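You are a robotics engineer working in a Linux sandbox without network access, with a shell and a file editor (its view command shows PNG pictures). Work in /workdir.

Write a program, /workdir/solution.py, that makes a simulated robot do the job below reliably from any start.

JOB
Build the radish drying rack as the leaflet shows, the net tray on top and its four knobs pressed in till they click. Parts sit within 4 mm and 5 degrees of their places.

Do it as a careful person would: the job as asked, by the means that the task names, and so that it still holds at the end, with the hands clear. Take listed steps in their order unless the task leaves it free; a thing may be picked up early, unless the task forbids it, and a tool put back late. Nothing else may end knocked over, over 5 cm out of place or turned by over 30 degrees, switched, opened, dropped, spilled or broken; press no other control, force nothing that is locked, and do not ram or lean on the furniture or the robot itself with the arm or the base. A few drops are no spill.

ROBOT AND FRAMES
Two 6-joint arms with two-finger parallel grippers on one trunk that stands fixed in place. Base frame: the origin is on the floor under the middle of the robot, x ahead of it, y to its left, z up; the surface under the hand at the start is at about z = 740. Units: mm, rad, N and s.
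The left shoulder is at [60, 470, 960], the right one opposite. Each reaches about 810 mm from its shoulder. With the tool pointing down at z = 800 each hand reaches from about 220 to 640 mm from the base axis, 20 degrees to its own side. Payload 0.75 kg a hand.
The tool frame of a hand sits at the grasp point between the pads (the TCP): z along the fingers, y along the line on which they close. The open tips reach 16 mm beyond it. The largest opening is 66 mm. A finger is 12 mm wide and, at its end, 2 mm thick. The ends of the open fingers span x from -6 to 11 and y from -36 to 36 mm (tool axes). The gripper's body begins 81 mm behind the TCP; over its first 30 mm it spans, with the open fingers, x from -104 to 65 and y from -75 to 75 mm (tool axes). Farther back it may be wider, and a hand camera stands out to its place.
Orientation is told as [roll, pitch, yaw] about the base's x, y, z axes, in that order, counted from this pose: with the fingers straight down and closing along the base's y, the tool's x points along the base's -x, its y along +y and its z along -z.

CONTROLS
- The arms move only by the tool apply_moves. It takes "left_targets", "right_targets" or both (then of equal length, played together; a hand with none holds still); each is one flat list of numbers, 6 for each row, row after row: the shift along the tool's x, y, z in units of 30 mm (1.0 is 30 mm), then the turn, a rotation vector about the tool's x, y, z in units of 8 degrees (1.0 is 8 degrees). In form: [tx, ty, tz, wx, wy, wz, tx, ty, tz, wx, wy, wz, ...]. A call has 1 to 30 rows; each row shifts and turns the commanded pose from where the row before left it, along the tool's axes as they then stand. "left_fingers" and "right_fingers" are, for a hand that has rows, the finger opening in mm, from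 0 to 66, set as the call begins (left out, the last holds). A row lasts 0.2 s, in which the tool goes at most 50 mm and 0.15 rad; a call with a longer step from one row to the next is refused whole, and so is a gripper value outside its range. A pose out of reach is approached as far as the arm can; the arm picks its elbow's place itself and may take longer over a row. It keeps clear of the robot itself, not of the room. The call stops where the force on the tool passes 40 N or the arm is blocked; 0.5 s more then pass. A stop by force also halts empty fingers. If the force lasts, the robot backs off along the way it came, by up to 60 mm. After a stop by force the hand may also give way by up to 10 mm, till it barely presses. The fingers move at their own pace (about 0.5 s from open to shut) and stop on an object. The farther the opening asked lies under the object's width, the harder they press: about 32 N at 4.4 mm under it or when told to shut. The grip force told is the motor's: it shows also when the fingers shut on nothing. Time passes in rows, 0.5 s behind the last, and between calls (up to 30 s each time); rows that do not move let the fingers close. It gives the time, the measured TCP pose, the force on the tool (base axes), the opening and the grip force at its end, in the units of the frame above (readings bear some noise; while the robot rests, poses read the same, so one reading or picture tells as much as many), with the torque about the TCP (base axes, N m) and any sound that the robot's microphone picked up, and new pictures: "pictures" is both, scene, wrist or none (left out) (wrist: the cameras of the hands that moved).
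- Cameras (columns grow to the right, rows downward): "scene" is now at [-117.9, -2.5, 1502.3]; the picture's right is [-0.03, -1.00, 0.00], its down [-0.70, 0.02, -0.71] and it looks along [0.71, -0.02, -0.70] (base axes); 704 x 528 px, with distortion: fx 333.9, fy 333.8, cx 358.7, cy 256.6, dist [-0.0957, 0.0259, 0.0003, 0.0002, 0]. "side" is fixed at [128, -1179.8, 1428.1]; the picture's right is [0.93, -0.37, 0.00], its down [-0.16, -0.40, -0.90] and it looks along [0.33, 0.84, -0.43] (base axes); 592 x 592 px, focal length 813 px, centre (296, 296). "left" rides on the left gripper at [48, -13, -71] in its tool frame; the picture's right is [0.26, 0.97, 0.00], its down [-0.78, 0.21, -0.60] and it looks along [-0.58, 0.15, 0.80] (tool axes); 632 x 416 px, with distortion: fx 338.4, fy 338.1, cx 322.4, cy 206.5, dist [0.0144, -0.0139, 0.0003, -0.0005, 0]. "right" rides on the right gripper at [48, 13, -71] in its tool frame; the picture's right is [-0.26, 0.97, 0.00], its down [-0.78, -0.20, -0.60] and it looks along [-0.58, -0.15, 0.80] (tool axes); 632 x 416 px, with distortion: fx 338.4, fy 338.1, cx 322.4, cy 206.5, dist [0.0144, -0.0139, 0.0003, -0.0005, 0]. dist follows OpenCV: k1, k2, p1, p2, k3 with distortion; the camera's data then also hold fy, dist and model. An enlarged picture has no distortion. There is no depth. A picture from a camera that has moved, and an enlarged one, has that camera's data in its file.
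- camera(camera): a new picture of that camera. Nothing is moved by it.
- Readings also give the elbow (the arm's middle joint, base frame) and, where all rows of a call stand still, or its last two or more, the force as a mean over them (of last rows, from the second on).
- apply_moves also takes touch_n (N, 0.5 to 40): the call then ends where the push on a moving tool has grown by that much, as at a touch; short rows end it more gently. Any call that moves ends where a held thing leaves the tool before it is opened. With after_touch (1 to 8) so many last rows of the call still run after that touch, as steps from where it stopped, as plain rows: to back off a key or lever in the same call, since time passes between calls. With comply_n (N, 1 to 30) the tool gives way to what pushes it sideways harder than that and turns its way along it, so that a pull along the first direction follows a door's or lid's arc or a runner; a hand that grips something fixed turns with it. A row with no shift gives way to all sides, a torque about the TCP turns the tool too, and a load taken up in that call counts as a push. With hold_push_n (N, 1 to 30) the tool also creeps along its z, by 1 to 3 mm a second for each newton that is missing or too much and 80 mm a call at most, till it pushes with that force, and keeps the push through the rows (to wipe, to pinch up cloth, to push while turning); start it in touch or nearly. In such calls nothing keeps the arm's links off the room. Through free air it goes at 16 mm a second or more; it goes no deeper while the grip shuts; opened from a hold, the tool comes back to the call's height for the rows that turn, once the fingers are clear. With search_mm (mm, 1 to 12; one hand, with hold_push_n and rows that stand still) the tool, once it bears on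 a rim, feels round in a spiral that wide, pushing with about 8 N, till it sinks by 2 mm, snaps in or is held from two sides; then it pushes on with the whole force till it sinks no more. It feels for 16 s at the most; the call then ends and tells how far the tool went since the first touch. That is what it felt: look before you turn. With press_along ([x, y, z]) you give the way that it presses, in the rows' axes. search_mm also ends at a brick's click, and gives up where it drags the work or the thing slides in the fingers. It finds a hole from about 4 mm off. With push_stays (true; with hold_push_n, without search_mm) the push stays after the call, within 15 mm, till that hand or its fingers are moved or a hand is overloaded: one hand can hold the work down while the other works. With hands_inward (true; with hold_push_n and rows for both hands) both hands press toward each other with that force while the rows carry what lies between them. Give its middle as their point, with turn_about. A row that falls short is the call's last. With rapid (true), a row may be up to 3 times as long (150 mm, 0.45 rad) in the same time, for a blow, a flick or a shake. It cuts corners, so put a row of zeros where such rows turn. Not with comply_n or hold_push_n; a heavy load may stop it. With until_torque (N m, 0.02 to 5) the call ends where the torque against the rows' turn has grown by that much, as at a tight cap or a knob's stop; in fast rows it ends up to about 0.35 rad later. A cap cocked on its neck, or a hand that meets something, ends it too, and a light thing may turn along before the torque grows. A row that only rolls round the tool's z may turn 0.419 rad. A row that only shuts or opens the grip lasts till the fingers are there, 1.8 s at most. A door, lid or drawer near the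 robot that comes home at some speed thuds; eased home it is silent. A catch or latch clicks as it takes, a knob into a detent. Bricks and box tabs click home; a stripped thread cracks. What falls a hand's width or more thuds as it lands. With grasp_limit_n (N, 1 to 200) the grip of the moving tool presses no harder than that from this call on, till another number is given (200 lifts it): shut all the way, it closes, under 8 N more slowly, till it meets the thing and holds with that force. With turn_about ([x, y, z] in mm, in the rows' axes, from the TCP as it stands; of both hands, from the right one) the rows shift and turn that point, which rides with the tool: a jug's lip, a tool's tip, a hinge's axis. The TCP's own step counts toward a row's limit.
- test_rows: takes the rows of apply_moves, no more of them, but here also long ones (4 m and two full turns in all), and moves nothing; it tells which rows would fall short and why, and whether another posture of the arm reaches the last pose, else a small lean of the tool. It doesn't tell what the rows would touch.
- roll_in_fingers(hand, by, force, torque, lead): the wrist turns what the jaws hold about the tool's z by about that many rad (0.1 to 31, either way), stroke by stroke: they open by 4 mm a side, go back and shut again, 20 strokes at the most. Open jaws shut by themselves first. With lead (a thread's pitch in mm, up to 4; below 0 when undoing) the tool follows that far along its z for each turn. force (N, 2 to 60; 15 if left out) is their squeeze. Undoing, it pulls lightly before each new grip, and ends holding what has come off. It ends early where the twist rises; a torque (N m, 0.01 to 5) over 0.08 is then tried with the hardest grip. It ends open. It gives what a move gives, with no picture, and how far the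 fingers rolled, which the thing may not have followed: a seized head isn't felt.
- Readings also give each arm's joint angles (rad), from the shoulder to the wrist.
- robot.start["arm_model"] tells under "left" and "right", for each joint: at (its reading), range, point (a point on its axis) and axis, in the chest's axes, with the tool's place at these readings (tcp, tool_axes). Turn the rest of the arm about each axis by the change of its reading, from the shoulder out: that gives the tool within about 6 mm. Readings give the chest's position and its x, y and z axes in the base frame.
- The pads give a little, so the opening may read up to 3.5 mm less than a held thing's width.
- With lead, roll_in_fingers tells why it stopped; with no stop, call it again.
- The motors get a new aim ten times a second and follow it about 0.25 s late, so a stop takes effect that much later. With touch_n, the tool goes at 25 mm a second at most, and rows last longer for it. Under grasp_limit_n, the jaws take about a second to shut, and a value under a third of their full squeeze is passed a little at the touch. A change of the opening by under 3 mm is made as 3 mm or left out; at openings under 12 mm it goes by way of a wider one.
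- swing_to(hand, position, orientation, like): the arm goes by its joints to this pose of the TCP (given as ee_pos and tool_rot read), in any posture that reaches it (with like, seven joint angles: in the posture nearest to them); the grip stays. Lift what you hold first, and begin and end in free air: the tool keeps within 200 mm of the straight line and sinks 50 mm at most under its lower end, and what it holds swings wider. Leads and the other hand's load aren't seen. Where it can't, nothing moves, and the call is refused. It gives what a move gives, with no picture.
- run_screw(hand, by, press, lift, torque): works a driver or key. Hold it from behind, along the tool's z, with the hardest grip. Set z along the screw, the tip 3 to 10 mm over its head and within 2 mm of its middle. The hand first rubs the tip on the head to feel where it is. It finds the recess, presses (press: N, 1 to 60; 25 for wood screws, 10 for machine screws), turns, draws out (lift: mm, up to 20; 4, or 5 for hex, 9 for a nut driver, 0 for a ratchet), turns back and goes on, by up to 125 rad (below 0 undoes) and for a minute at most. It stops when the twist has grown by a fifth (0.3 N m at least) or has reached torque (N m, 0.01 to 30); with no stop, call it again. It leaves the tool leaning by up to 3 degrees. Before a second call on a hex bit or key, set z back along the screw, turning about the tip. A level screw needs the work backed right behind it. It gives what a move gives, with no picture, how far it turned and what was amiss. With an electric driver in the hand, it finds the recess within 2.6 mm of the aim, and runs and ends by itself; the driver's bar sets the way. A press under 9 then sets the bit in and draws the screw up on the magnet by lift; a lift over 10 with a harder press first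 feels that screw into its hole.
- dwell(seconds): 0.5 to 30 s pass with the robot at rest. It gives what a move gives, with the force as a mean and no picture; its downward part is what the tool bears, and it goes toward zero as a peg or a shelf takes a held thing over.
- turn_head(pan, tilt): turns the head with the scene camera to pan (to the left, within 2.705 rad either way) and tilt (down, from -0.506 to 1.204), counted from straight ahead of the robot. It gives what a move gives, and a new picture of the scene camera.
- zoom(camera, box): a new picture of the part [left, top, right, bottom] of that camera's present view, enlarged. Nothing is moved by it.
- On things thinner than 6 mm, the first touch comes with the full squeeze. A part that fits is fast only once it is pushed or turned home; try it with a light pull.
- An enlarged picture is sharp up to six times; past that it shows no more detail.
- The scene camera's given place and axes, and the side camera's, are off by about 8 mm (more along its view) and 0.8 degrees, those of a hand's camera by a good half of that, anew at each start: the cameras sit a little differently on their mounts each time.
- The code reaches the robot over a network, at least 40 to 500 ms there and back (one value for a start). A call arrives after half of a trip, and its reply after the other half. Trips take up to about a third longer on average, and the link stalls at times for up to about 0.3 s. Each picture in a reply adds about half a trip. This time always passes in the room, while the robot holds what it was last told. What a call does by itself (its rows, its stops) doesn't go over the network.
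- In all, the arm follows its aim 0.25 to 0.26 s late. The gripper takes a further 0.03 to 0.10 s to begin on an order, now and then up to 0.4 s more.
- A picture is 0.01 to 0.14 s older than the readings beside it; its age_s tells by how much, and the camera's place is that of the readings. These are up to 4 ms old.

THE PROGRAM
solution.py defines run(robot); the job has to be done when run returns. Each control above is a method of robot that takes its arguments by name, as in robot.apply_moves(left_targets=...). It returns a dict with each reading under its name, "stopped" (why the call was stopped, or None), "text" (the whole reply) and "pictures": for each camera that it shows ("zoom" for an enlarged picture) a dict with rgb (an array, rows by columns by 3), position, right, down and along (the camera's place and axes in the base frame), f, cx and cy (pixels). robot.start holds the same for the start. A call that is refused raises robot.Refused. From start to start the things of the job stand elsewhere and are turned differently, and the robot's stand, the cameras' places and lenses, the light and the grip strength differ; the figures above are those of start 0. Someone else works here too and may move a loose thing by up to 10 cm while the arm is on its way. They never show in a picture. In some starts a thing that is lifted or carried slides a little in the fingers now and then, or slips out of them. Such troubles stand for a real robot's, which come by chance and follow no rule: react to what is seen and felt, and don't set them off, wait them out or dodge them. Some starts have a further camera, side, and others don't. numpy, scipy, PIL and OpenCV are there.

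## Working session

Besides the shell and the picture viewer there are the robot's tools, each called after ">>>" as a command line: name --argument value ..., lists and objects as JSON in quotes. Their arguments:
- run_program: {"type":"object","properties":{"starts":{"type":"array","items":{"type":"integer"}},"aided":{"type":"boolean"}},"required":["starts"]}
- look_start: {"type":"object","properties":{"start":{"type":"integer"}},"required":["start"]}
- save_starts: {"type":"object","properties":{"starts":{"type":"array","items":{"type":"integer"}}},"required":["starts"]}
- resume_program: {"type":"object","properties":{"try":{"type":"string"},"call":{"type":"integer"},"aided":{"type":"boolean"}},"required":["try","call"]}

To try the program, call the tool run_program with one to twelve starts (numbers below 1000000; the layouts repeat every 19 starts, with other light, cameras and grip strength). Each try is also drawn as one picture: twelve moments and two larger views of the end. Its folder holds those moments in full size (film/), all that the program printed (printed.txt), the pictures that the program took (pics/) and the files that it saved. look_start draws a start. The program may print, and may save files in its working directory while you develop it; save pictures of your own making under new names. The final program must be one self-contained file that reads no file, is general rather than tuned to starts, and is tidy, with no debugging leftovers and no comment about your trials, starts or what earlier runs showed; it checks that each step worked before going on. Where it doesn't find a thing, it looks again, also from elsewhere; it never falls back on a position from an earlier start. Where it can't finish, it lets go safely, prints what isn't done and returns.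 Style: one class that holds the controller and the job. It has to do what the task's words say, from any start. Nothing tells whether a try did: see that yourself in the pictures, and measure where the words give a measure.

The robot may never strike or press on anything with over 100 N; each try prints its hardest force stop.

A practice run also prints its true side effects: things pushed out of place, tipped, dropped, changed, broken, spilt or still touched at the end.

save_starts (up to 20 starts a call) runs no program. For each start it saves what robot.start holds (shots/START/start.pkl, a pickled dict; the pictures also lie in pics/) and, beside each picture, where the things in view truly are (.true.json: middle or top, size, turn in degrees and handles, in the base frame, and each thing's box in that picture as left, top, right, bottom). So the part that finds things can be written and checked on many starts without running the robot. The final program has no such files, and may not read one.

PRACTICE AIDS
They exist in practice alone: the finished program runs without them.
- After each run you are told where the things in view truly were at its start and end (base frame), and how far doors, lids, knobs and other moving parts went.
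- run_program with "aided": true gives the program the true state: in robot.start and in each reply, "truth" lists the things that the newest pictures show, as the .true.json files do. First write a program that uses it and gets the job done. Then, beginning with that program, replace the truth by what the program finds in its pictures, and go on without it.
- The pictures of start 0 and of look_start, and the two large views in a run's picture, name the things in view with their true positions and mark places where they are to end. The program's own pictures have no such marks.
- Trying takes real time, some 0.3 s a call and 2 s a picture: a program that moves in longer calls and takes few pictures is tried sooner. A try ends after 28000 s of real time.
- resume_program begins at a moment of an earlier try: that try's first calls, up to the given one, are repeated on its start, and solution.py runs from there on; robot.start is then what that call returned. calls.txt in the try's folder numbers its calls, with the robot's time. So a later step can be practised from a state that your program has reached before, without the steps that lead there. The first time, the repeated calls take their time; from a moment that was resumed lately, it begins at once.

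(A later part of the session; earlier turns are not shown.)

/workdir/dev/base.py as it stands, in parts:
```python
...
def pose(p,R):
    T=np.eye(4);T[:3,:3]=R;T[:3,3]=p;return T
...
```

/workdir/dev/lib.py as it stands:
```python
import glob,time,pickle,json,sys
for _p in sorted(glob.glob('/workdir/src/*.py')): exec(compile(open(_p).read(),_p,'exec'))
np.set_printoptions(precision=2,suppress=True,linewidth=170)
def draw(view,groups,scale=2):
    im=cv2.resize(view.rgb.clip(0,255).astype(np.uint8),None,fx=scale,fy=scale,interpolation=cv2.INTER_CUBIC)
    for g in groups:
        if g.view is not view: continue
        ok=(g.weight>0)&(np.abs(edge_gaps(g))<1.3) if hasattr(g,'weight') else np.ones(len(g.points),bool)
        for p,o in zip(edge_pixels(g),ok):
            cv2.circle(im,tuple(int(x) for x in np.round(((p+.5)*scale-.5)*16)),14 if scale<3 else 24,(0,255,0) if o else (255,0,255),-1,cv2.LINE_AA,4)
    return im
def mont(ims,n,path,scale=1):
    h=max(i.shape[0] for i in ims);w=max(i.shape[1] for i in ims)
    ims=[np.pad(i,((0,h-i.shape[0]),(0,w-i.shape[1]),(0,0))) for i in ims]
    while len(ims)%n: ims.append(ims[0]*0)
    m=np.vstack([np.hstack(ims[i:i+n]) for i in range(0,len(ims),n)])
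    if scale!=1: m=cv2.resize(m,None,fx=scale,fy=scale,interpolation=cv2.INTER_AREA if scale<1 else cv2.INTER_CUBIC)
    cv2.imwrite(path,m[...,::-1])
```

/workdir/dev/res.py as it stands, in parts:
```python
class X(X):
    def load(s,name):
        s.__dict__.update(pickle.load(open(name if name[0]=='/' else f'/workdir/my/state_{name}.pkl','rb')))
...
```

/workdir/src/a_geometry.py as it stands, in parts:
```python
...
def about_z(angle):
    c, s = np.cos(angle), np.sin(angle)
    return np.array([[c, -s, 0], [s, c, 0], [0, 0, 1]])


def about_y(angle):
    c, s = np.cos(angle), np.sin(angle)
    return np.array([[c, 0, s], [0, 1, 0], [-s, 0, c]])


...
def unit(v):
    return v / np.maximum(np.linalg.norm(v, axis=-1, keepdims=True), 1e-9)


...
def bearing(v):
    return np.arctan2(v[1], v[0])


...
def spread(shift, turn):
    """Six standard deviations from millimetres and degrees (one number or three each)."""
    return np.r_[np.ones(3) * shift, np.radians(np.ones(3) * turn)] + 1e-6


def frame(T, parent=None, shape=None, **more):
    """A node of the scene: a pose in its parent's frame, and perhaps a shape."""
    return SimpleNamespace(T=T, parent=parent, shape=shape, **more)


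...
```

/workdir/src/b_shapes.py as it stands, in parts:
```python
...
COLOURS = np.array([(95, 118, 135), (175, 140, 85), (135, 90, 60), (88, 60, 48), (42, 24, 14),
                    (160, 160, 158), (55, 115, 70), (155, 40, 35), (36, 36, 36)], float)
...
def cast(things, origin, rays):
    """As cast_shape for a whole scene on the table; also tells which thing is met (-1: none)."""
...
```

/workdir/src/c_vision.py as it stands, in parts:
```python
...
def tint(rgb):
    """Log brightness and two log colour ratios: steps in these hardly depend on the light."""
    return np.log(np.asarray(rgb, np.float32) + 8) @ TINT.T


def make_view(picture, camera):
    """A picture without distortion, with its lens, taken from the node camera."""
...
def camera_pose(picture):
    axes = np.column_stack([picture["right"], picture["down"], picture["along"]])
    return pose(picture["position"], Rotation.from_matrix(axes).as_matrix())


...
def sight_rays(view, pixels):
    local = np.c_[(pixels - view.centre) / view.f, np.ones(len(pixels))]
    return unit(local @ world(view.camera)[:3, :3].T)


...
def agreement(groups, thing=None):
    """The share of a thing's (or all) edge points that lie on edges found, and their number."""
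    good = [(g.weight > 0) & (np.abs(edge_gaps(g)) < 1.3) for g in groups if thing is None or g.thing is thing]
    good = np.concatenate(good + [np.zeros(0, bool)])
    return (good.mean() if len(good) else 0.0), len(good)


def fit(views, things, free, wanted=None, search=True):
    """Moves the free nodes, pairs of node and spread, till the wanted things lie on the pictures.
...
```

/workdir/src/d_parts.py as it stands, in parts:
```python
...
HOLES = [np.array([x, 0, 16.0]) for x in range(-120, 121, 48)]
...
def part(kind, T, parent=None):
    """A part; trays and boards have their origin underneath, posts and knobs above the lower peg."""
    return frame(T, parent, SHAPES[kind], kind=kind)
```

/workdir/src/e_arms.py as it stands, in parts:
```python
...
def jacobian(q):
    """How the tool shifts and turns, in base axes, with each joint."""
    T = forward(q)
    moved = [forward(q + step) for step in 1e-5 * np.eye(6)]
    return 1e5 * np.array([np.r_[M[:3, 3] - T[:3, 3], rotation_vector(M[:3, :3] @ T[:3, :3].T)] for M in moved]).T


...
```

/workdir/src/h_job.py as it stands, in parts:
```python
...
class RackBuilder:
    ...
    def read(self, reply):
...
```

```bash
cd /workdir && cat src/c_vision.py && sed -n 1,125p src/b_shapes.py
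```

```text
# ---------------------------------------------------------------- pictures

TINT = np.array([[1 / 6, 1 / 6, 1 / 6], [1, -1, 0], [0, 1, -1]], np.float32)


def tint(rgb):
    """Log brightness and two log colour ratios: steps in these hardly depend on the light."""
    return np.log(np.asarray(rgb, np.float32) + 8) @ TINT.T


def make_view(picture, camera):
    """A picture without distortion, with its lens, taken from the node camera."""
    f, cx, cy = picture["f"], picture["cx"] - 0.5, picture["cy"] - 0.5
    rgb = np.ascontiguousarray(picture["rgb"])
    lens = np.array([[f, 0, cx], [0, f, cy], [0, 0, 1]])
    if picture.get("dist") is not None:
        raw = np.array([[f, 0, cx], [0, picture.get("fy", f), cy], [0, 0, 1]])
        rgb = cv2.undistort(rgb, raw, np.asarray(picture["dist"], float), None, lens)
    rgb = cv2.GaussianBlur(rgb.astype(np.float32), (0, 0), 0.6)
    return SimpleNamespace(rgb=rgb, f=f, centre=np.array([cx, cy]), camera=camera,
                           size=np.array(rgb.shape[1::-1]))


def camera_pose(picture):
    axes = np.column_stack([picture["right"], picture["down"], picture["along"]])
    return pose(picture["position"], Rotation.from_matrix(axes).as_matrix())


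def project(view, points):
    """Pixels of points in the base frame; what lies behind the camera falls far outside."""
    local = carry(inverse(world(view.camera)), points)
    pixels = view.centre + view.f * local[..., :2] / np.maximum(local[..., 2:], 1e-3)
    return np.where(local[..., 2:] > 5, pixels, -1e4)


def sight_rays(view, pixels):
    local = np.c_[(pixels - view.centre) / view.f, np.ones(len(pixels))]
    return unit(local @ world(view.camera)[:3, :3].T)


def inside(view, pixels, margin=3):
    return np.all((pixels > margin) & (pixels < view.size - 1 - margin), axis=-1)


def sample(image, pixels):
    """Values of an image at a two-dimensional array of pixels."""
    return cv2.remap(image, pixels.astype(np.float32), None, cv2.INTER_LINEAR,
                     borderMode=cv2.BORDER_REPLICATE)


def visible_edges(view, things, wanted, pitch=6):
    """For each wanted thing, the edge points that should show in a view and the step across each."""
    eye = world(view.camera)[:3, 3]
    found = []
    for thing in wanted:
        T = world(thing)
        points, tangents = outline(thing.shape, carry(inverse(T), eye), pitch / view.f)
        pixels = project(view, carry(T, points))
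        keep = inside(view, pixels)
        if keep.any():
            along = unit(project(view, carry(T, (points + 0.1 * tangents)[keep])) - pixels[keep])
            found.append((thing, points[keep], pixels[keep], along[:, ::-1] * (1, -1),
                          np.linalg.norm(carry(T, points[keep]) - eye, axis=1)))
    if not found:
        return []
    pixels, across, distance = (np.concatenate([f[k] for f in found]) for k in (2, 3, 4))
    clear = cast(things, eye, sight_rays(view, pixels))[0] > distance - 1.0
    sides = np.concatenate([pixels[clear] + k * across[clear] for k in (-1.6, 1.6, -0.4, 0.4)])
    _, material, normal, _ = cast(things, eye, sight_rays(view, sides))
    looks = tint(COLOURS[material] * (0.62 + 0.38 * normal[:, 2:].clip(0, 1))).reshape(4, -1, 3)
    steps = np.zeros((len(pixels), 3), np.float32)
    step = looks[1] - looks[0]
    alone = np.linalg.norm(looks[3] - looks[2] - step, axis=1) < 0.1 + 0.25 * np.linalg.norm(step, axis=1)
    plain = (material.reshape(4, -1)[0] == BAMBOO) & (material.reshape(4, -1)[1] == BAMBOO)
    steps[clear] = step * (alone & ~plain)[:, None]
    groups, first = [], 0
    for thing, points, _, normals, _ in found:
        step = steps[first:first + len(points)]
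        first += len(points)
        keep = np.linalg.norm(step, axis=1) > 0.16
        if keep.any():
            groups.append(SimpleNamespace(view=view, thing=thing, points=points[keep],
                                          across=normals[keep], step=step[keep]))
    return groups


def edge_pixels(group):
    return project(group.view, carry(world(group.thing), group.points))


def find_edges(group, reach):
    """Looks across each edge for its step, up to reach pixels off; sets where, and how surely."""
    pixels, count = edge_pixels(group), len(group.points)
    offsets = np.arange(-reach - 3, reach + 4)
    along = group.across[:, None, ::-1] * (1, -1)
    line = pixels[:, None] + offsets[:, None] * group.across[:, None]
    profile = sum(sample(group.view.rgb, line + k * along) for k in (-1.5, 0, 1.5)) / 3
    looks, size = tint(profile), np.linalg.norm(group.step, axis=1)[:, None]
    change = (looks[:, 4:] + looks[:, 3:-1] - looks[:, 1:-3] - looks[:, :-4]) / 2
    match = np.einsum("nsc,nc->ns", change, group.step) / size
    score = match * (match / np.maximum(np.linalg.norm(change, axis=2), 1e-6)).clip(0) ** 2 / size
    peak = (score[:, 1:-1] >= score[:, :-2]) & (score[:, 1:-1] >= score[:, 2:])
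    score = np.minimum(score[:, 1:-1] * peak, 0.7) / 0.7
    best = (score * (1 - 0.5 * np.abs(offsets[3:-3]) / (reach + 1))).argmax(1)
    every = np.arange(count)
    window = profile[every[:, None], best[:, None] + np.arange(7)]
    slope = np.einsum("nsc,nc->ns", np.diff(window, axis=1), window[:, 5] - window[:, 1])
    slope = (slope - 0.3 * slope[:, 1:5].max(1, keepdims=True)).clip(0) * (0, 1, 1, 1, 1, 0)
    offset = offsets[best + 3] + slope @ (np.arange(6) - 2.5) / np.maximum(slope.sum(1), 1e-6)
    group.found = pixels + offset[:, None] * group.across
    group.weight = np.where(score[every, best] > 0.25, score[every, best], 0) * inside(group.view, group.found)


def edge_motion(group, nodes):
    """How the edge pixels move with a small twist of each node: points x 2 x 6 per node."""
    camera = world(group.view.camera)
    points = carry(world(group.thing), group.points)
    x, y, z = carry(inverse(camera), points).T
    lens = np.stack([np.c_[1 / z, 0 * z, -x / z ** 2], np.c_[0 * z, 1 / z, -y / z ** 2]], 1)
    lens = group.view.f * lens @ camera[:3, :3].T
    motion = np.zeros((len(points), 2, 6 * len(nodes)))
    for k, node in enumerate(nodes):
        sign = (any(node is n for n in lineage(group.thing))
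                - any(node is n for n in lineage(group.view.camera)))
        if sign:
            T = world(node)
            shift = sign * lens @ T[:3, :3]
            motion[:, :, 6 * k:6 * k + 3] = shift
            motion[:, :, 6 * k + 3:6 * k + 6] = np.cross(carry(inverse(T), points)[:, None], shift)
    return motion


def edge_gaps(group):
    return np.einsum("nc,nc->n", group.found - edge_pixels(group), group.across)


def likely_steps(groups, nodes, sigma, count=3):
    """Searches the nodes' doubt for the twists that lay the most edges on steps in the pictures."""
    skip = max(1, sum(len(g.points) for g in groups) // 250)
    motion = np.concatenate([edge_motion(g, nodes)[::skip] for g in groups]) * sigma
    _, strength, ways = np.linalg.svd(motion.reshape(-1, len(sigma)), full_matrices=False)
    strength = strength[:3] / np.sqrt(len(motion))
    if strength[0] < 2:
        return [np.zeros(len(sigma))]
    cell = max(2.5, (np.prod(np.maximum(5 * strength, 2.5)) / 6000) ** (1 / 3))
    axes = [np.arange(-int(2.6 * s / cell), int(2.6 * s / cell) + 1) * cell / max(s, 1e-6) for s in strength]
    grid = np.array(list(itertools.product(*axes)))
    grid = grid[np.linalg.norm(grid, axis=1) < 3.0]
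    shifts = np.einsum("nck,gk->ngc", motion @ ways[:3].T, grid)
    score, first, blurred = np.zeros(len(grid)), 0, {}
    for g in groups:
        if id(g.view) not in blurred:
            blurred[id(g.view)] = tint(cv2.GaussianBlur(g.view.rgb, (0, 0), cell / 2.5))
        pixels, step, across = edge_pixels(g)[::skip], g.step[::skip], g.across[::skip, None]
        at = pixels[:, None] + shifts[first:first + len(pixels)]
        first += len(pixels)
        change = (sample(blurred[id(g.view)], at + cell * across)
                  - sample(blurred[id(g.view)], at - cell * across))
        size = np.linalg.norm(step, axis=1)[:, None]
        match = np.einsum("ngc,nc->ng", change, step) / size
        score += ((match / np.maximum(0.6 * size, np.linalg.norm(change, axis=2))).clip(0) ** 2).sum(0)
    score *= 1 - 0.02 * (grid ** 2).sum(1)
    steps = []
    while len(steps) < count and score.max() > 0:
        best = score.argmax()
        steps.append(grid[best] @ ways[:3] * sigma)
        apart = np.linalg.norm((grid - grid[best]) * strength, axis=1) > 3 * cell
        score = score * apart * (score > 0.75 * score[best])
    return steps or [np.zeros(len(sigma))]


def refine(groups, nodes, priors, sigma, reaches):
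    """Draws the nodes' poses onto the edges found, with ever shorter reach."""
    information = np.eye(len(sigma))
    for reach in reaches:
        for group in groups:
            find_edges(group, reach)
        slopes = np.concatenate([np.einsum("nck,nc->nk", edge_motion(g, nodes), g.across) for g in groups])
        slopes *= sigma
        sure = np.concatenate([g.weight for g in groups])
        gaps = np.concatenate([edge_gaps(g) for g in groups])
        off = np.concatenate([untwist(inverse(prior) @ n.T) for n, prior in zip(nodes, priors)]) / sigma
        step = np.zeros(len(sigma))
        for scale in (0.6, 0.4, 0.3, 0.3):
            weight = sure / (1 + ((gaps - slopes @ step) / (scale * reach)) ** 2) ** 2 / (1 + reach / 2) ** 2
            information = slopes.T @ (weight[:, None] * slopes) + np.eye(len(sigma))
            step = np.linalg.solve(information, slopes.T @ (weight * gaps) - off)
        for k, node in enumerate(nodes):
            node.T = node.T @ twist((step * sigma)[6 * k:6 * k + 6])
    return np.sqrt(np.diag(np.linalg.inv(information))) * sigma


def agreement(groups, thing=None):
    """The share of a thing's (or all) edge points that lie on edges found, and their number."""
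    good = [(g.weight > 0) & (np.abs(edge_gaps(g)) < 1.3) for g in groups if thing is None or g.thing is thing]
    good = np.concatenate(good + [np.zeros(0, bool)])
    return (good.mean() if len(good) else 0.0), len(good)


def fit(views, things, free, wanted=None, search=True):
    """Moves the free nodes, pairs of node and spread, till the wanted things lie on the pictures.

    Gives the edges with what was found for them, and the doubt that is left for each node.
    """
    nodes, sigma = [node for node, _ in free], np.concatenate([s for _, s in free])
    priors = [node.T for node in nodes]

    def edges(pitch):
        return [g for v in views for g in visible_edges(v, things, things if wanted is None else wanted, pitch)]

    groups = edges(10)
    if not groups:
        return [], sigma.reshape(-1, 6)
    results = []
    for step in likely_steps(groups, nodes, sigma) if search else [0 * sigma]:
        for k, node in enumerate(nodes):
            node.T = priors[k] @ twist(step[6 * k:6 * k + 6])
        refine(groups, nodes, priors, sigma, (10, 7, 4, 3))
        results.append((agreement(groups)[0], [node.T for node in nodes]))
    for node, T in zip(nodes, max(results, key=lambda result: result[0])[1]):
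        node.T = T
    groups = edges(6)
    if not groups:
        return [], sigma.reshape(-1, 6)
    return groups, refine(groups, nodes, priors, sigma, (5, 3, 2, 2)).reshape(-1, 6)


# ---------------------------------------------------------------- shapes

TABLE, BAMBOO, BROWN, BOARD, HOLE, METAL, NET, RED, DARK = range(9)
COLOURS = np.array([(95, 118, 135), (175, 140, 85), (135, 90, 60), (88, 60, 48), (42, 24, 14),
                    (160, 160, 158), (55, 115, 70), (155, 40, 35), (36, 36, 36)], float)


def lathe(profile, x=0.0, y=0.0):
    """Bands of a turned solid; the profile's (radius, z, material) run upward along its outside."""
    return [(x, y, r0, z0, r1, z1, m) for (r0, z0, m), (r1, z1, _) in zip(profile, profile[1:])]


def hull(corners, material):
    """A convex solid: its face planes, its edges and its material."""
    corners = np.array(corners, float)
    solid = ConvexHull(corners)
    planes, edges = solid.equations, []
    for face, neighbours in enumerate(solid.neighbors):
        for k, other in enumerate(neighbours):
            if other > face and planes[face, :3] @ planes[other, :3] < 0.99:
                edges.append(corners[np.delete(solid.simplices[face], k)])
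    return np.unique(planes.round(6), axis=0), np.array(edges), material


def block(xs, ys, zs, material):
    return hull(list(itertools.product(xs, ys, zs)), material)


def shape(bands=(), hulls=(), hidden=()):
    """A shape of turned bands and convex solids; the hidden solids cover but give no edges."""
    bands = np.array(bands, float).reshape(-1, 7)
    rings = np.unique(np.r_[bands[:, :4], bands[:, [0, 1, 4, 5]]], axis=0)
    rings = rings[rings[:, 2] > 0]
    solids = list(hulls) + list(hidden)
    rim = np.c_[rings[:, 2], rings[:, 2], 0 * rings[:, 2]]
    extent = np.concatenate([rings[:, [0, 1, 3]] - rim, rings[:, [0, 1, 3]] + rim]
                            + [edges.reshape(-1, 3) for _, edges, _ in solids])
    lines = np.concatenate([np.zeros((0, 2, 3))] + [edges for _, edges, _ in hulls])
    return SimpleNamespace(bands=bands, rings=rings, lines=lines, solids=solids,
                           low=extent.min(0), high=extent.max(0))


def cast_shape(form, origin, rays):
    """Distance, material and normal where unit rays from origin first meet a shape."""
    count = len(rays)
    reach, material, normal = np.full(count, np.inf), np.zeros(count, int), np.zeros((count, 3))
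    every = np.arange(count)

    def take(t, m, n):
        nearer = t < reach
        reach[nearer], material[nearer], normal[nearer] = t[nearer], m[nearer], n[nearer]

    if len(form.bands):
        x, y, r0, z0, r1, z1, kind = form.bands.T
        ox, oy, oz = origin[0] - x, origin[1] - y, origin[2] - z0
        dx, dy, dz = rays[:, :1], rays[:, 1:2], rays[:, 2:]
        flat = z0 == z1
        slope = (r1 - r0) / np.where(flat, 1, z1 - z0)
        radius = r0 + slope * oz
        a = dx * dx + dy * dy - (slope * dz) ** 2
        b = ox * dx + oy * dy - radius * slope * dz
        root = np.sqrt(b * b - a * (ox * ox + oy * oy - radius ** 2))
        t = np.where(flat, -oz / dz, (-b - np.sign(z1 - z0) * root) / a)
        px, py = ox + t * dx, oy + t * dy
        r = np.hypot(px, py)
        share = np.where(flat, (r - r0) / (r1 - r0), (oz + t * dz) / (z1 - z0))
        t = np.where((t > 0) & (share >= 0) & (share <= 1), t, np.inf)
        k = t.argmin(1)
        out = (z1 - z0)[k] / r[every, k]
        take(t[every, k], kind[k].astype(int),
             unit(np.c_[px[every, k] * out, py[every, k] * out, (r0 - r1)[k]]))
    for planes, _, kind in form.solids:
        rate = rays @ planes[:, :3].T
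        t = -(planes[:, :3] @ origin + planes[:, 3]) / rate
        entries = np.where(rate < 0, t, -np.inf)
        k = entries.argmax(1)
        entry = entries[every, k]
        hit = (entry > 0) & (entry < np.where(rate > 0, t, np.inf).min(1))
        take(np.where(hit, entry, np.inf), np.full(count, kind), planes[k, :3])
    return reach, material, normal


def cast(things, origin, rays):
    """As cast_shape for a whole scene on the table; also tells which thing is met (-1: none)."""
    with np.errstate(all="ignore"):
        reach = np.where(rays[:, 2] < 0, (TABLE_Z - 3 - origin[2]) / rays[:, 2], 1e6)
        material, normal = np.full(len(rays), TABLE), np.tile(UP, (len(rays), 1))
        owner = np.full(len(rays), -1)
        for number, thing in enumerate(things):
            T, form = world(thing), thing.shape
            start, local = carry(inverse(T), origin), rays @ T[:3, :3]
            a, b = (form.low - 0.1 - start) / local, (form.high + 0.1 - start) / local
            near = np.flatnonzero(np.maximum(np.minimum(a, b).max(1), 0) < np.maximum(a, b).min(1))
            if len(near):
                t, m, n = cast_shape(form, start, local[near])
                nearer = t < np.where(owner[near] < 0, np.inf, reach[near])
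                k = near[nearer]
                reach[k], material[k], owner[k] = t[nearer], m[nearer], number
                normal[k] = n[nearer] @ T[:3, :3].T
    return reach, material, normal, owner


def outline(form, eye, pitch):
    """Points and tangents along a shape's edges and silhouettes, pitch radians apart for the eye."""
    x, y, r0, z0, r1, z1, _ = form.bands[form.bands[:, 3] < form.bands[:, 5]].T
    ex, ey = eye[0] - x, eye[1] - y
    cosine = (r0 + (r1 - r0) / (z1 - z0) * (eye[2] - z0)) / np.maximum(np.hypot(ex, ey), 1e-6)
    lines = [form.lines]
    for side in (1, -1):
        phi = np.arctan2(ey, ex) + side * np.arccos(np.clip(cosine, -1, 1))
        ends = [np.c_[x + r * np.cos(phi), y + r * np.sin(phi), z] for r, z in ((r0, z0), (r1, z1))]
        lines.append(np.stack(ends, 1)[np.abs(cosine) < 1])
    points, tangents = [np.zeros((0, 3))], [np.zeros((0, 3))]
    for a, b in np.concatenate(lines):
        count = int(round(np.linalg.norm(b - a) / (pitch * np.linalg.norm((a + b) / 2 - eye))))
        points.append(a + np.outer((np.arange(count) + 0.5) / max(count, 1), b - a))
        tangents.append(np.tile(unit(b - a), (count, 1)))
    for x, y, r, z in form.rings:
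        count = max(6, int(3 * np.pi * r / (pitch * np.linalg.norm(eye - (x, y, z)))))
        phi = (np.arange(count) + 0.3) * 2 * np.pi / count
        points.append(np.c_[x + r * np.cos(phi), y + r * np.sin(phi), np.full(count, z)])
        tangents.append(np.c_[-np.sin(phi), np.cos(phi), np.zeros(count)])
    return np.concatenate(points), np.concatenate(tangents)
```

```bash
cd /workdir && cat > my/kfit.py <<'E'
import sys;sys.path.insert(0,'/workdir/dev')
from lib import *
import pickle,re
L=pickle.load(open('/workdir/runs/020_start2/log.pkl','rb'));S=pickle.load(open('/workdir/runs/020_start2/state_9.pkl','rb')) if 0 else None
U=[np.array(m.split(),float) for m in re.findall(r'uq=\[(.*?)\]',open('/workdir/runs/020_start2/dbg.txt').read())]
R=[l[2] for l in L[-26:-10]];tau=[]
for r in R:
    q=np.delete(r['left_joint angles'],2)*[-1,1,1,-1,1,-1];J=jacobian(q);J[:3]/=1000
    tau.append(-J.T@np.r_[r['left_ft_force'],r['left_torque']])
U=np.array(U)/1000;tau=np.array(tau)
for j in range(6): print(j,np.polyfit(U[:,j],tau[:,j],1),np.corrcoef(U[:,j],tau[:,j])[0,1],tau[-1,j])
E
python my/kfit.py
```

```text
0 [41.23  0.01] 0.7953590556072612 -0.3862046451860111
1 [242.42   3.03] 0.9872756920444693 15.65244728216869
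2 [234.11   1.54] 0.9728083687359526 11.042457698487748
3 [-112.09   -0.08] -0.6323546688150842 -0.2836614391711849
4 [85.82  0.69] 0.7462672925854447 1.7230159719716729
5 [ 0.24 -0.  ] 0.018630213493805406 0.03879232817590017
```

```bash
cd /workdir && python - <<'E'
import pickle,cv2,numpy as np
ims=[]
for s in (0,3,5,7,9,12,14,16):
    r=pickle.load(open(f'shots/{s}/start.pkl','rb'));im=r['pictures']['scene']['rgb'][90:400].copy();cv2.putText(im,str(s),(5,20),0,.7,(255,255,0),2);ims.append(im)
cv2.imwrite('my/m.png',np.vstack([np.hstack(ims[i:i+2]) for i in range(0,8,2)])[...,::-1])
E
cat dev/lib.py | tail -9
```

```text
            cv2.circle(im,tuple(int(x) for x in np.round(((p+.5)*scale-.5)*16)),14 if scale<3 else 24,(0,255,0) if o else (255,0,255),-1,cv2.LINE_AA,4)
    return im
def mont(ims,n,path,scale=1):
    h=max(i.shape[0] for i in ims);w=max(i.shape[1] for i in ims)
    ims=[np.pad(i,((0,h-i.shape[0]),(0,w-i.shape[1]),(0,0))) for i in ims]
    while len(ims)%n: ims.append(ims[0]*0)
    m=np.vstack([np.hstack(ims[i:i+n]) for i in range(0,len(ims),n)])
    if scale!=1: m=cv2.resize(m,None,fx=scale,fy=scale,interpolation=cv2.INTER_AREA if scale<1 else cv2.INTER_CUBIC)
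    cv2.imwrite(path,m[...,::-1])
```

View /workdir/my/m.png

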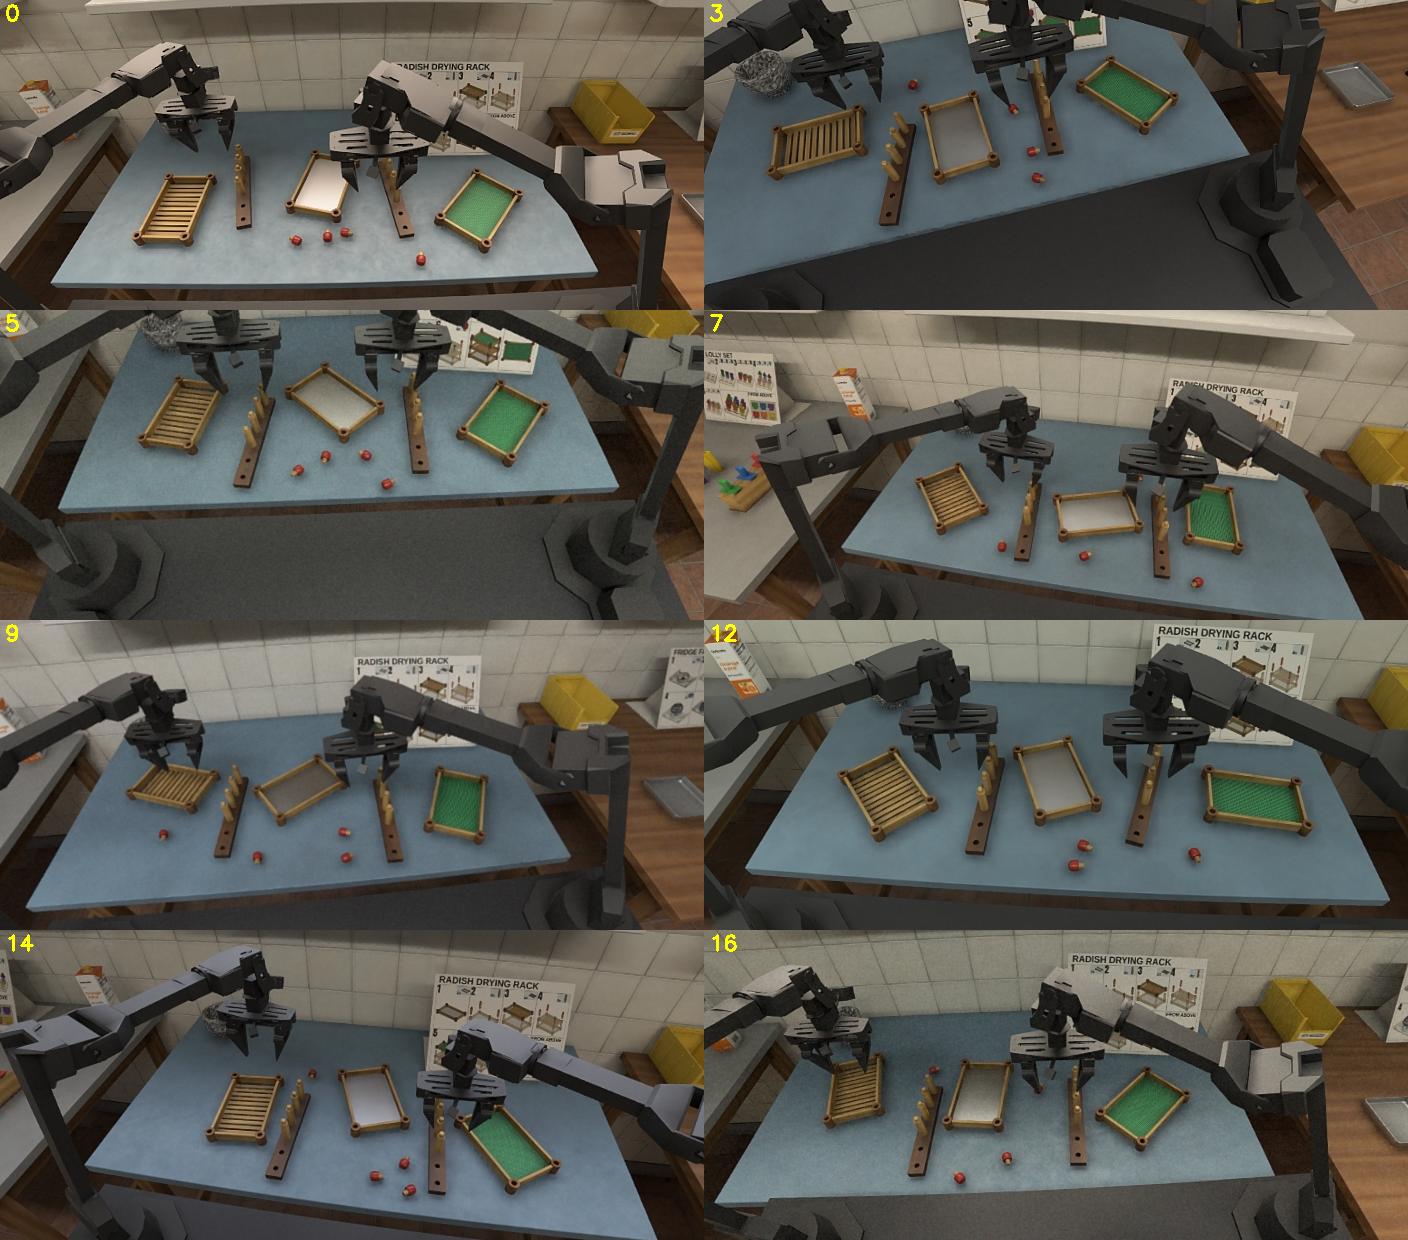

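```bash
cd /workdir && cat >> dev/lib.py <<'E'
def truth_things(T):
    out=[];seen=set()
    for t in T:
        c=np.array(t['centre']);a=np.radians(t['yaw']);n=t['name']
        if (n,tuple(c)) in seen: continue
        seen.add((n,tuple(c)))
        if 'tray' in n: out.append(part(n,pose(c-[0,0,16],about_z(a))))
        elif 'knob' in n:
            R=about_z(a+np.pi)@about_y(np.pi/2);out.append(part('knob',pose(c-4.5*R[:,2],R)))
    P=np.array(sorted({tuple(t['centre']) for t in T if 'post' in t['name']}));dy=[o for o in out if o.kind=='drip tray'][0].T[1,3]
    for side in (P[P[:,1]>dy],P[P[:,1]<dy]):
        if len(side)<4: continue
        d=unit(side[-1]-side[0]);c=side.mean(0)-48*d
        b=part('board',pose([c[0],c[1],740],about_z(bearing(d))));out.append(b)
        for k in range(2,6): out.append(part('post',pose(HOLES[k]),b))
    return out
def shot(s):
    r=pickle.load(open(f'/workdir/shots/{s}/start.pkl','rb'));T=[]
    for f in sorted(glob.glob(f'/workdir/shots/{s}/pics/*.true.json')):
        t=json.load(open(f));T+=t if isinstance(t,list) else t['things']
    return r,truth_things(T)
E
cat > my/col.py <<'E'
import sys;sys.path.insert(0,'/workdir/dev')
from lib import *
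D={m:[] for m in range(8)}
for s in range(19):
    r,things=shot(s);p=r['pictures']['scene'];head=frame(camera_pose(p));v=make_view(p,head)
    g,l=fit([v],things,[(head,spread(6,.7))])
    px=np.mgrid[0:704,0:528].reshape(2,-1).T[::1];px=px[(px[:,1]>80)&(px[:,1]<420)]
    rays=sight_rays(v,px);eye=head.T[:3,3];d,m,n,o=cast(things,eye,rays);P=eye+rays*d[:,None]
    t=tint(v.rgb)[px[:,1],px[:,0]];tab=(m==0)&(P[:,0]>280)&(P[:,0]<700)&(abs(P[:,1])<450)
    bal=np.median(t[tab],0)-tint(COLOURS[0]);t=t-bal
    print(s,sum(x.kind=='post' for x in things),sum(x.kind=='knob' for x in things),np.round(agreement(g),2),bal,*[np.median(t[m==k],0) for k in (1,3,5,6,7)])
    for k in range(8): D[k].append(t[tab if k==0 else m==k])
for k in range(8):
    a=np.concatenate(D[k]);print(k,tint(COLOURS[k]),np.percentile(a,[15,50,85],axis=0).T.ravel())
E
python my/col.py
```

```text
0 8 4 [  0.81 633.  ] [0.12 0.16 0.13] [2.14 0.06 0.25] [2.13 0.06 0.05] [ 2.53 -0.08 -0.04] [ 2.27 -0.51  0.24] [2.12 0.55 0.  ]
1 8 4 [  0.81 688.  ] [ 0.01 -0.01  0.02] [2.17 0.14 0.37] [2.15 0.11 0.06] [ 2.34 -0.04 -0.01] [ 2.22 -0.65  0.34] [ 2.2   0.56 -0.  ]
2 8 4 [  0.85 772.  ] [-0.07  0.06  0.05] [2.27 0.14 0.35] [2.12 0.17 0.14] [ 2.52 -0.03 -0.  ] [ 2.26 -0.62  0.34] [2.21 0.67 0.02]
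3 8 4 [  0.76 832.  ] [-0.12  0.07  0.07] [2.31 0.15 0.36] [2.12 0.21 0.17] [ 2.43 -0.03 -0.01] [ 2.27 -0.67  0.37] [2.16 0.68 0.04]
4 8 4 [  0.82 695.  ] [0.03 0.05 0.06] [2.25 0.11 0.3 ] [2.16 0.12 0.09] [ 2.6  -0.05 -0.02] [ 2.29 -0.6   0.31] [2.17 0.6  0.01]
5 8 4 [  0.83 713.  ] [0.02 0.06 0.1 ] [2.23 0.13 0.31] [2.15 0.13 0.11] [ 2.45 -0.04  0.  ] [ 2.27 -0.58  0.31] [2.22 0.6  0.01]
6 8 4 [  0.84 746.  ] [0.   0.08 0.04] [2.3 0.1 0.3] [2.21 0.11 0.11] [ 2.58 -0.05  0.  ] [ 2.33 -0.6   0.3 ] [ 2.26  0.57 -0.01]
7 8 4 [  0.72 629.  ] [-0.04  0.1   0.11] [2.28 0.13 0.33] [2.17 0.16 0.12] [ 2.52 -0.05 -0.02] [ 2.21 -0.61  0.33] [2.19 0.56 0.02]
8 8 4 [  0.86 720.  ] [0.01 0.03 0.01] [2.22 0.12 0.32] [2.15 0.16 0.13] [ 2.51 -0.02  0.01] [ 2.27 -0.62  0.33] [2.2  0.65 0.01]
9 8 4 [  0.77 671.  ] [-0.03  0.05  0.04] [2.27 0.15 0.37] [2.12 0.21 0.18] [2.28 0.01 0.06] [ 2.16 -0.66  0.37] [2.19 0.59 0.01]
10 8 4 [  0.86 768.  ] [-0.03  0.03  0.03] [2.32 0.14 0.34] [2.15 0.18 0.15] [ 2.55 -0.03 -0.01] [ 2.31 -0.63  0.34] [2.23 0.66 0.02]
11 8 4 [  0.79 723.  ] [-0.01  0.08  0.09] [2.22 0.14 0.34] [2.17 0.14 0.09] [ 2.47 -0.05 -0.04] [ 2.3  -0.6   0.31] [2.2  0.62 0.01]
12 8 4 [  0.86 721.  ] [-0.05  0.03  0.08] [2.27 0.14 0.34] [2.14 0.18 0.14] [ 2.43 -0.02 -0.01] [ 2.22 -0.62  0.34] [2.16 0.61 0.02]
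13 8 4 [  0.79 699.  ] [-0.05  0.08  0.07] [2.3  0.15 0.37] [2.1  0.22 0.19] [2.28 0.   0.05] [ 2.24 -0.66  0.37] [2.19 0.71 0.03]
14 8 4 [  0.81 694.  ] [-0.01  0.07  0.02] [2.2  0.11 0.3 ] [2.17 0.1  0.05] [ 2.45 -0.06 -0.05] [ 2.29 -0.57  0.27] [2.15 0.59 0.01]
15 8 4 [  0.84 745.  ] [-0.08  0.08  0.1 ] [2.24 0.13 0.32] [2.15 0.14 0.1 ] [ 2.45 -0.05 -0.02] [ 2.28 -0.6   0.32] [2.17 0.64 0.02]
16 8 4 [  0.86 673.  ] [-0.09  0.09  0.11] [2.25 0.11 0.33] [2.22 0.12 0.09] [ 2.42 -0.05 -0.01] [ 2.3  -0.62  0.32] [2.16 0.52 0.  ]
17 8 4 [  0.61 840.  ] [0.05 0.13 0.12] [2.22 0.1  0.29] [2.14 0.13 0.1 ] [ 2.45 -0.05 -0.02] [ 2.26 -0.61  0.32] [2.21 0.57 0.  ]
18 8 4 [  0.7 621. ] [-0.05  0.05  0.06] [2.16 0.08 0.24] [2.12 0.17 0.12] [ 2.51 -0.03 -0.02] [ 2.26 -0.61  0.34] [2.17 0.59 0.  ]
0 [ 2.41 -0.2  -0.13] [ 2.25  2.41  2.47 -0.21 -0.2  -0.17 -0.13 -0.13 -0.11]
1 [2.46 0.21 0.46] [2.09 2.26 2.42 0.05 0.13 0.17 0.21 0.33 0.44]
2 [2.29 0.38 0.37] [1.94 2.11 2.28 0.03 0.18 0.25 0.05 0.24 0.36]
3 [2.13 0.34 0.19] [1.98 2.15 2.25 0.03 0.14 0.21 0.01 0.11 0.2 ]
4 [1.74 0.45 0.37] [1.71 1.91 2.06 0.21 0.3  0.39 0.16 0.35 0.52]
5 [2.56 0.   0.01] [ 2.31  2.47  2.58 -0.06 -0.04 -0.01 -0.03 -0.01  0.03]
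6 [ 2.22 -0.67  0.46] [ 2.17  2.26  2.32 -0.65 -0.61 -0.49  0.29  0.33  0.36]
7 [2.12 1.22 0.11] [ 2.04  2.19  2.29  0.31  0.61  0.78 -0.07  0.01  0.09]
```

```bash
cd /workdir && python - <<'E'
import pickle,numpy as np,glob
for run in ('002_start0','003_start0'):
  for f in glob.glob(f'runs/{run}/*.pkl'):
    L=pickle.load(open(f,'rb'));n=0
    for l in L:
        r=l[-1]
        if isinstance(r,dict) and r.get('pictures'):
            for k,p in r['pictures'].items():
                if k in('zoom','scene') and n<4: n+=1;print(l[0],l[1],k,p['rgb'].shape,{a:b for a,b in p.items() if a!='rgb'},list(r.keys()) if n==3 else '')
  break
E
```

```text
(no output)
```

```bash
cd /workdir && python - <<'E'
import pickle,numpy as np,glob
for f in glob.glob(f'runs/00[34]*/*.pkl'):
    L=pickle.load(open(f,'rb'));n=0;print(f,len(L))
    for l in L:
        r=[x for x in l if isinstance(x,dict) and 'pictures' in x]
        if r and r[0]['pictures']:
            for k,p in r[0]['pictures'].items():
                if k in('zoom',) and n<2: n+=1;print(l[0],l[1] if len(str(l[1]))<200 else '',k,p['rgb'].shape,{a:b for a,b in p.items() if a!='rgb'},list(r[0].keys()))
                if k=='scene': last={a:b for a,b in p.items() if a!='rgb'}
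    print(last)
E
```

```text
runs/003_start0/log.pkl 112Traceback (most recent call last):
  File "<stdin>", line 7, in <module>
AttributeError: 'str' object has no attribute 'items'
```

```bash
cd /workdir && python - <<'E'
import pickle,numpy as np,glob
for f in glob.glob(f'runs/00[2345]*/*.pkl'):
    L=pickle.load(open(f,'rb'));n=0;print(f,len(L));last=None
    for l in L:
        r=[x for x in l if isinstance(x,dict) and isinstance(x.get('pictures'),dict)]
        if r:
            for k,p in r[0]['pictures'].items():
                if k in('zoom',) and n<2: n+=1;print(last);print(l[0],l[1] if len(str(l[1]))<200 else '',k,p['rgb'].shape,{a:b for a,b in p.items() if a!='rgb'},list(r[0].keys()))
                if k=='scene': last={a:b for a,b in p.items() if a!='rgb'}
E
```

```text
runs/003_start0/log.pkl 112
runs/004_start2/log.pkl 24
{'position': array([-1.219e+02,  1.000e-01,  1.496e+03]), 'right': array([ 0.0012, -1.    ,  0.    ]), 'down': array([-0.7515, -0.0009, -0.6597]), 'along': array([ 0.6597,  0.0008, -0.7515]), 'f': 416.5, 'cx': 358.7, 'cy': 256.6, 'fy': 416.4, 'dist': array([-0.0957,  0.0259,  0.0003,  0.0002,  0.    ]), 'model': 'radial', 'age_s': 0.057}
zoom {'camera': 'scene', 'box': [300, 209, 460, 329]} zoom (525, 704, 3) {'position': array([-1.219e+02,  1.000e-01,  1.496e+03]), 'right': array([ 0.0012, -1.    ,  0.    ]), 'down': array([-0.7515, -0.0009, -0.6597]), 'along': array([ 0.6597,  0.0008, -0.7515]), 'f': 1806.4, 'cx': 258.4, 'cy': 207.9, 'age_s': 0.039} ['stopped', 'text', '4.34 times; it has an f, cx and cy of its own', 'truth', 'pictures']
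{'position': array([-1.219e+02,  1.000e-01,  1.496e+03]), 'right': array([ 0.0012, -1.    ,  0.    ]), 'down': array([-0.7515, -0.0009, -0.6597]), 'along': array([ 0.6597,  0.0008, -0.7515]), 'f': 416.5, 'cx': 358.7, 'cy': 256.6, 'fy': 416.4, 'dist': array([-0.0957,  0.0259,  0.0003,  0.0002,  0.    ]), 'model': 'radial', 'age_s': 0.057}
zoom {'camera': 'scene', 'box': [87, 210, 247, 330]} zoom (525, 704, 3) {'position': array([-1.219e+02,  1.000e-01,  1.496e+03]), 'right': array([ 0.0012, -1.    ,  0.    ]), 'down': array([-0.7515, -0.0009, -0.6597]), 'along': array([ 0.6597,  0.0008, -0.7515]), 'f': 1715.0, 'cx': 1167.3, 'cy': 204.9, 'age_s': 0.031} ['stopped', 'text', '4.12 times; it has an f, cx and cy of its own', 'truth', 'pictures']
runs/005_start2/log.pkl 109
{'position': array([-1.219e+02,  1.000e-01,  1.496e+03]), 'right': array([ 0.0012, -1.    ,  0.    ]), 'down': array([-0.7515, -0.0009, -0.6597]), 'along': array([ 0.6597,  0.0008, -0.7515]), 'f': 416.5, 'cx': 358.7, 'cy': 256.6, 'fy': 416.4, 'dist': array([-0.0957,  0.0259,  0.0003,  0.0002,  0.    ]), 'model': 'radial', 'age_s': 0.057}
zoom {'camera': 'scene', 'box': [300, 209, 460, 329]} zoom (525, 704, 3) {'position': array([-1.219e+02,  1.000e-01,  1.496e+03]), 'right': array([ 0.0012, -1.    ,  0.    ]), 'down': array([-0.7515, -0.0009, -0.6597]), 'along': array([ 0.6597,  0.0008, -0.7515]), 'f': 1806.4, 'cx': 258.4, 'cy': 207.9, 'age_s': 0.049} ['stopped', 'text', '4.34 times; it has an f, cx and cy of its own', 'truth', 'pictures']
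{'position': array([-1.219e+02,  1.000e-01,  1.496e+03]), 'right': array([ 0.0012, -1.    ,  0.    ]), 'down': array([-0.7515, -0.0009, -0.6597]), 'along': array([ 0.6597,  0.0008, -0.7515]), 'f': 416.5, 'cx': 358.7, 'cy': 256.6, 'fy': 416.4, 'dist': array([-0.0957,  0.0259,  0.0003,  0.0002,  0.    ]), 'model': 'radial', 'age_s': 0.057}
zoom {'camera': 'scene', 'box': [87, 210, 247, 330]} zoom (525, 704, 3) {'position': array([-1.219e+02,  1.000e-01,  1.496e+03]), 'right': array([ 0.0012, -1.    ,  0.    ]), 'down': array([-0.7515, -0.0009, -0.6597]), 'along': array([ 0.6597,  0.0008, -0.7515]), 'f': 1715.0, 'cx': 1167.3, 'cy': 204.9, 'age_s': 0.051} ['stopped', 'text', '4.12 times; it has an f, cx and cy of its own', 'truth', 'pictures']
```

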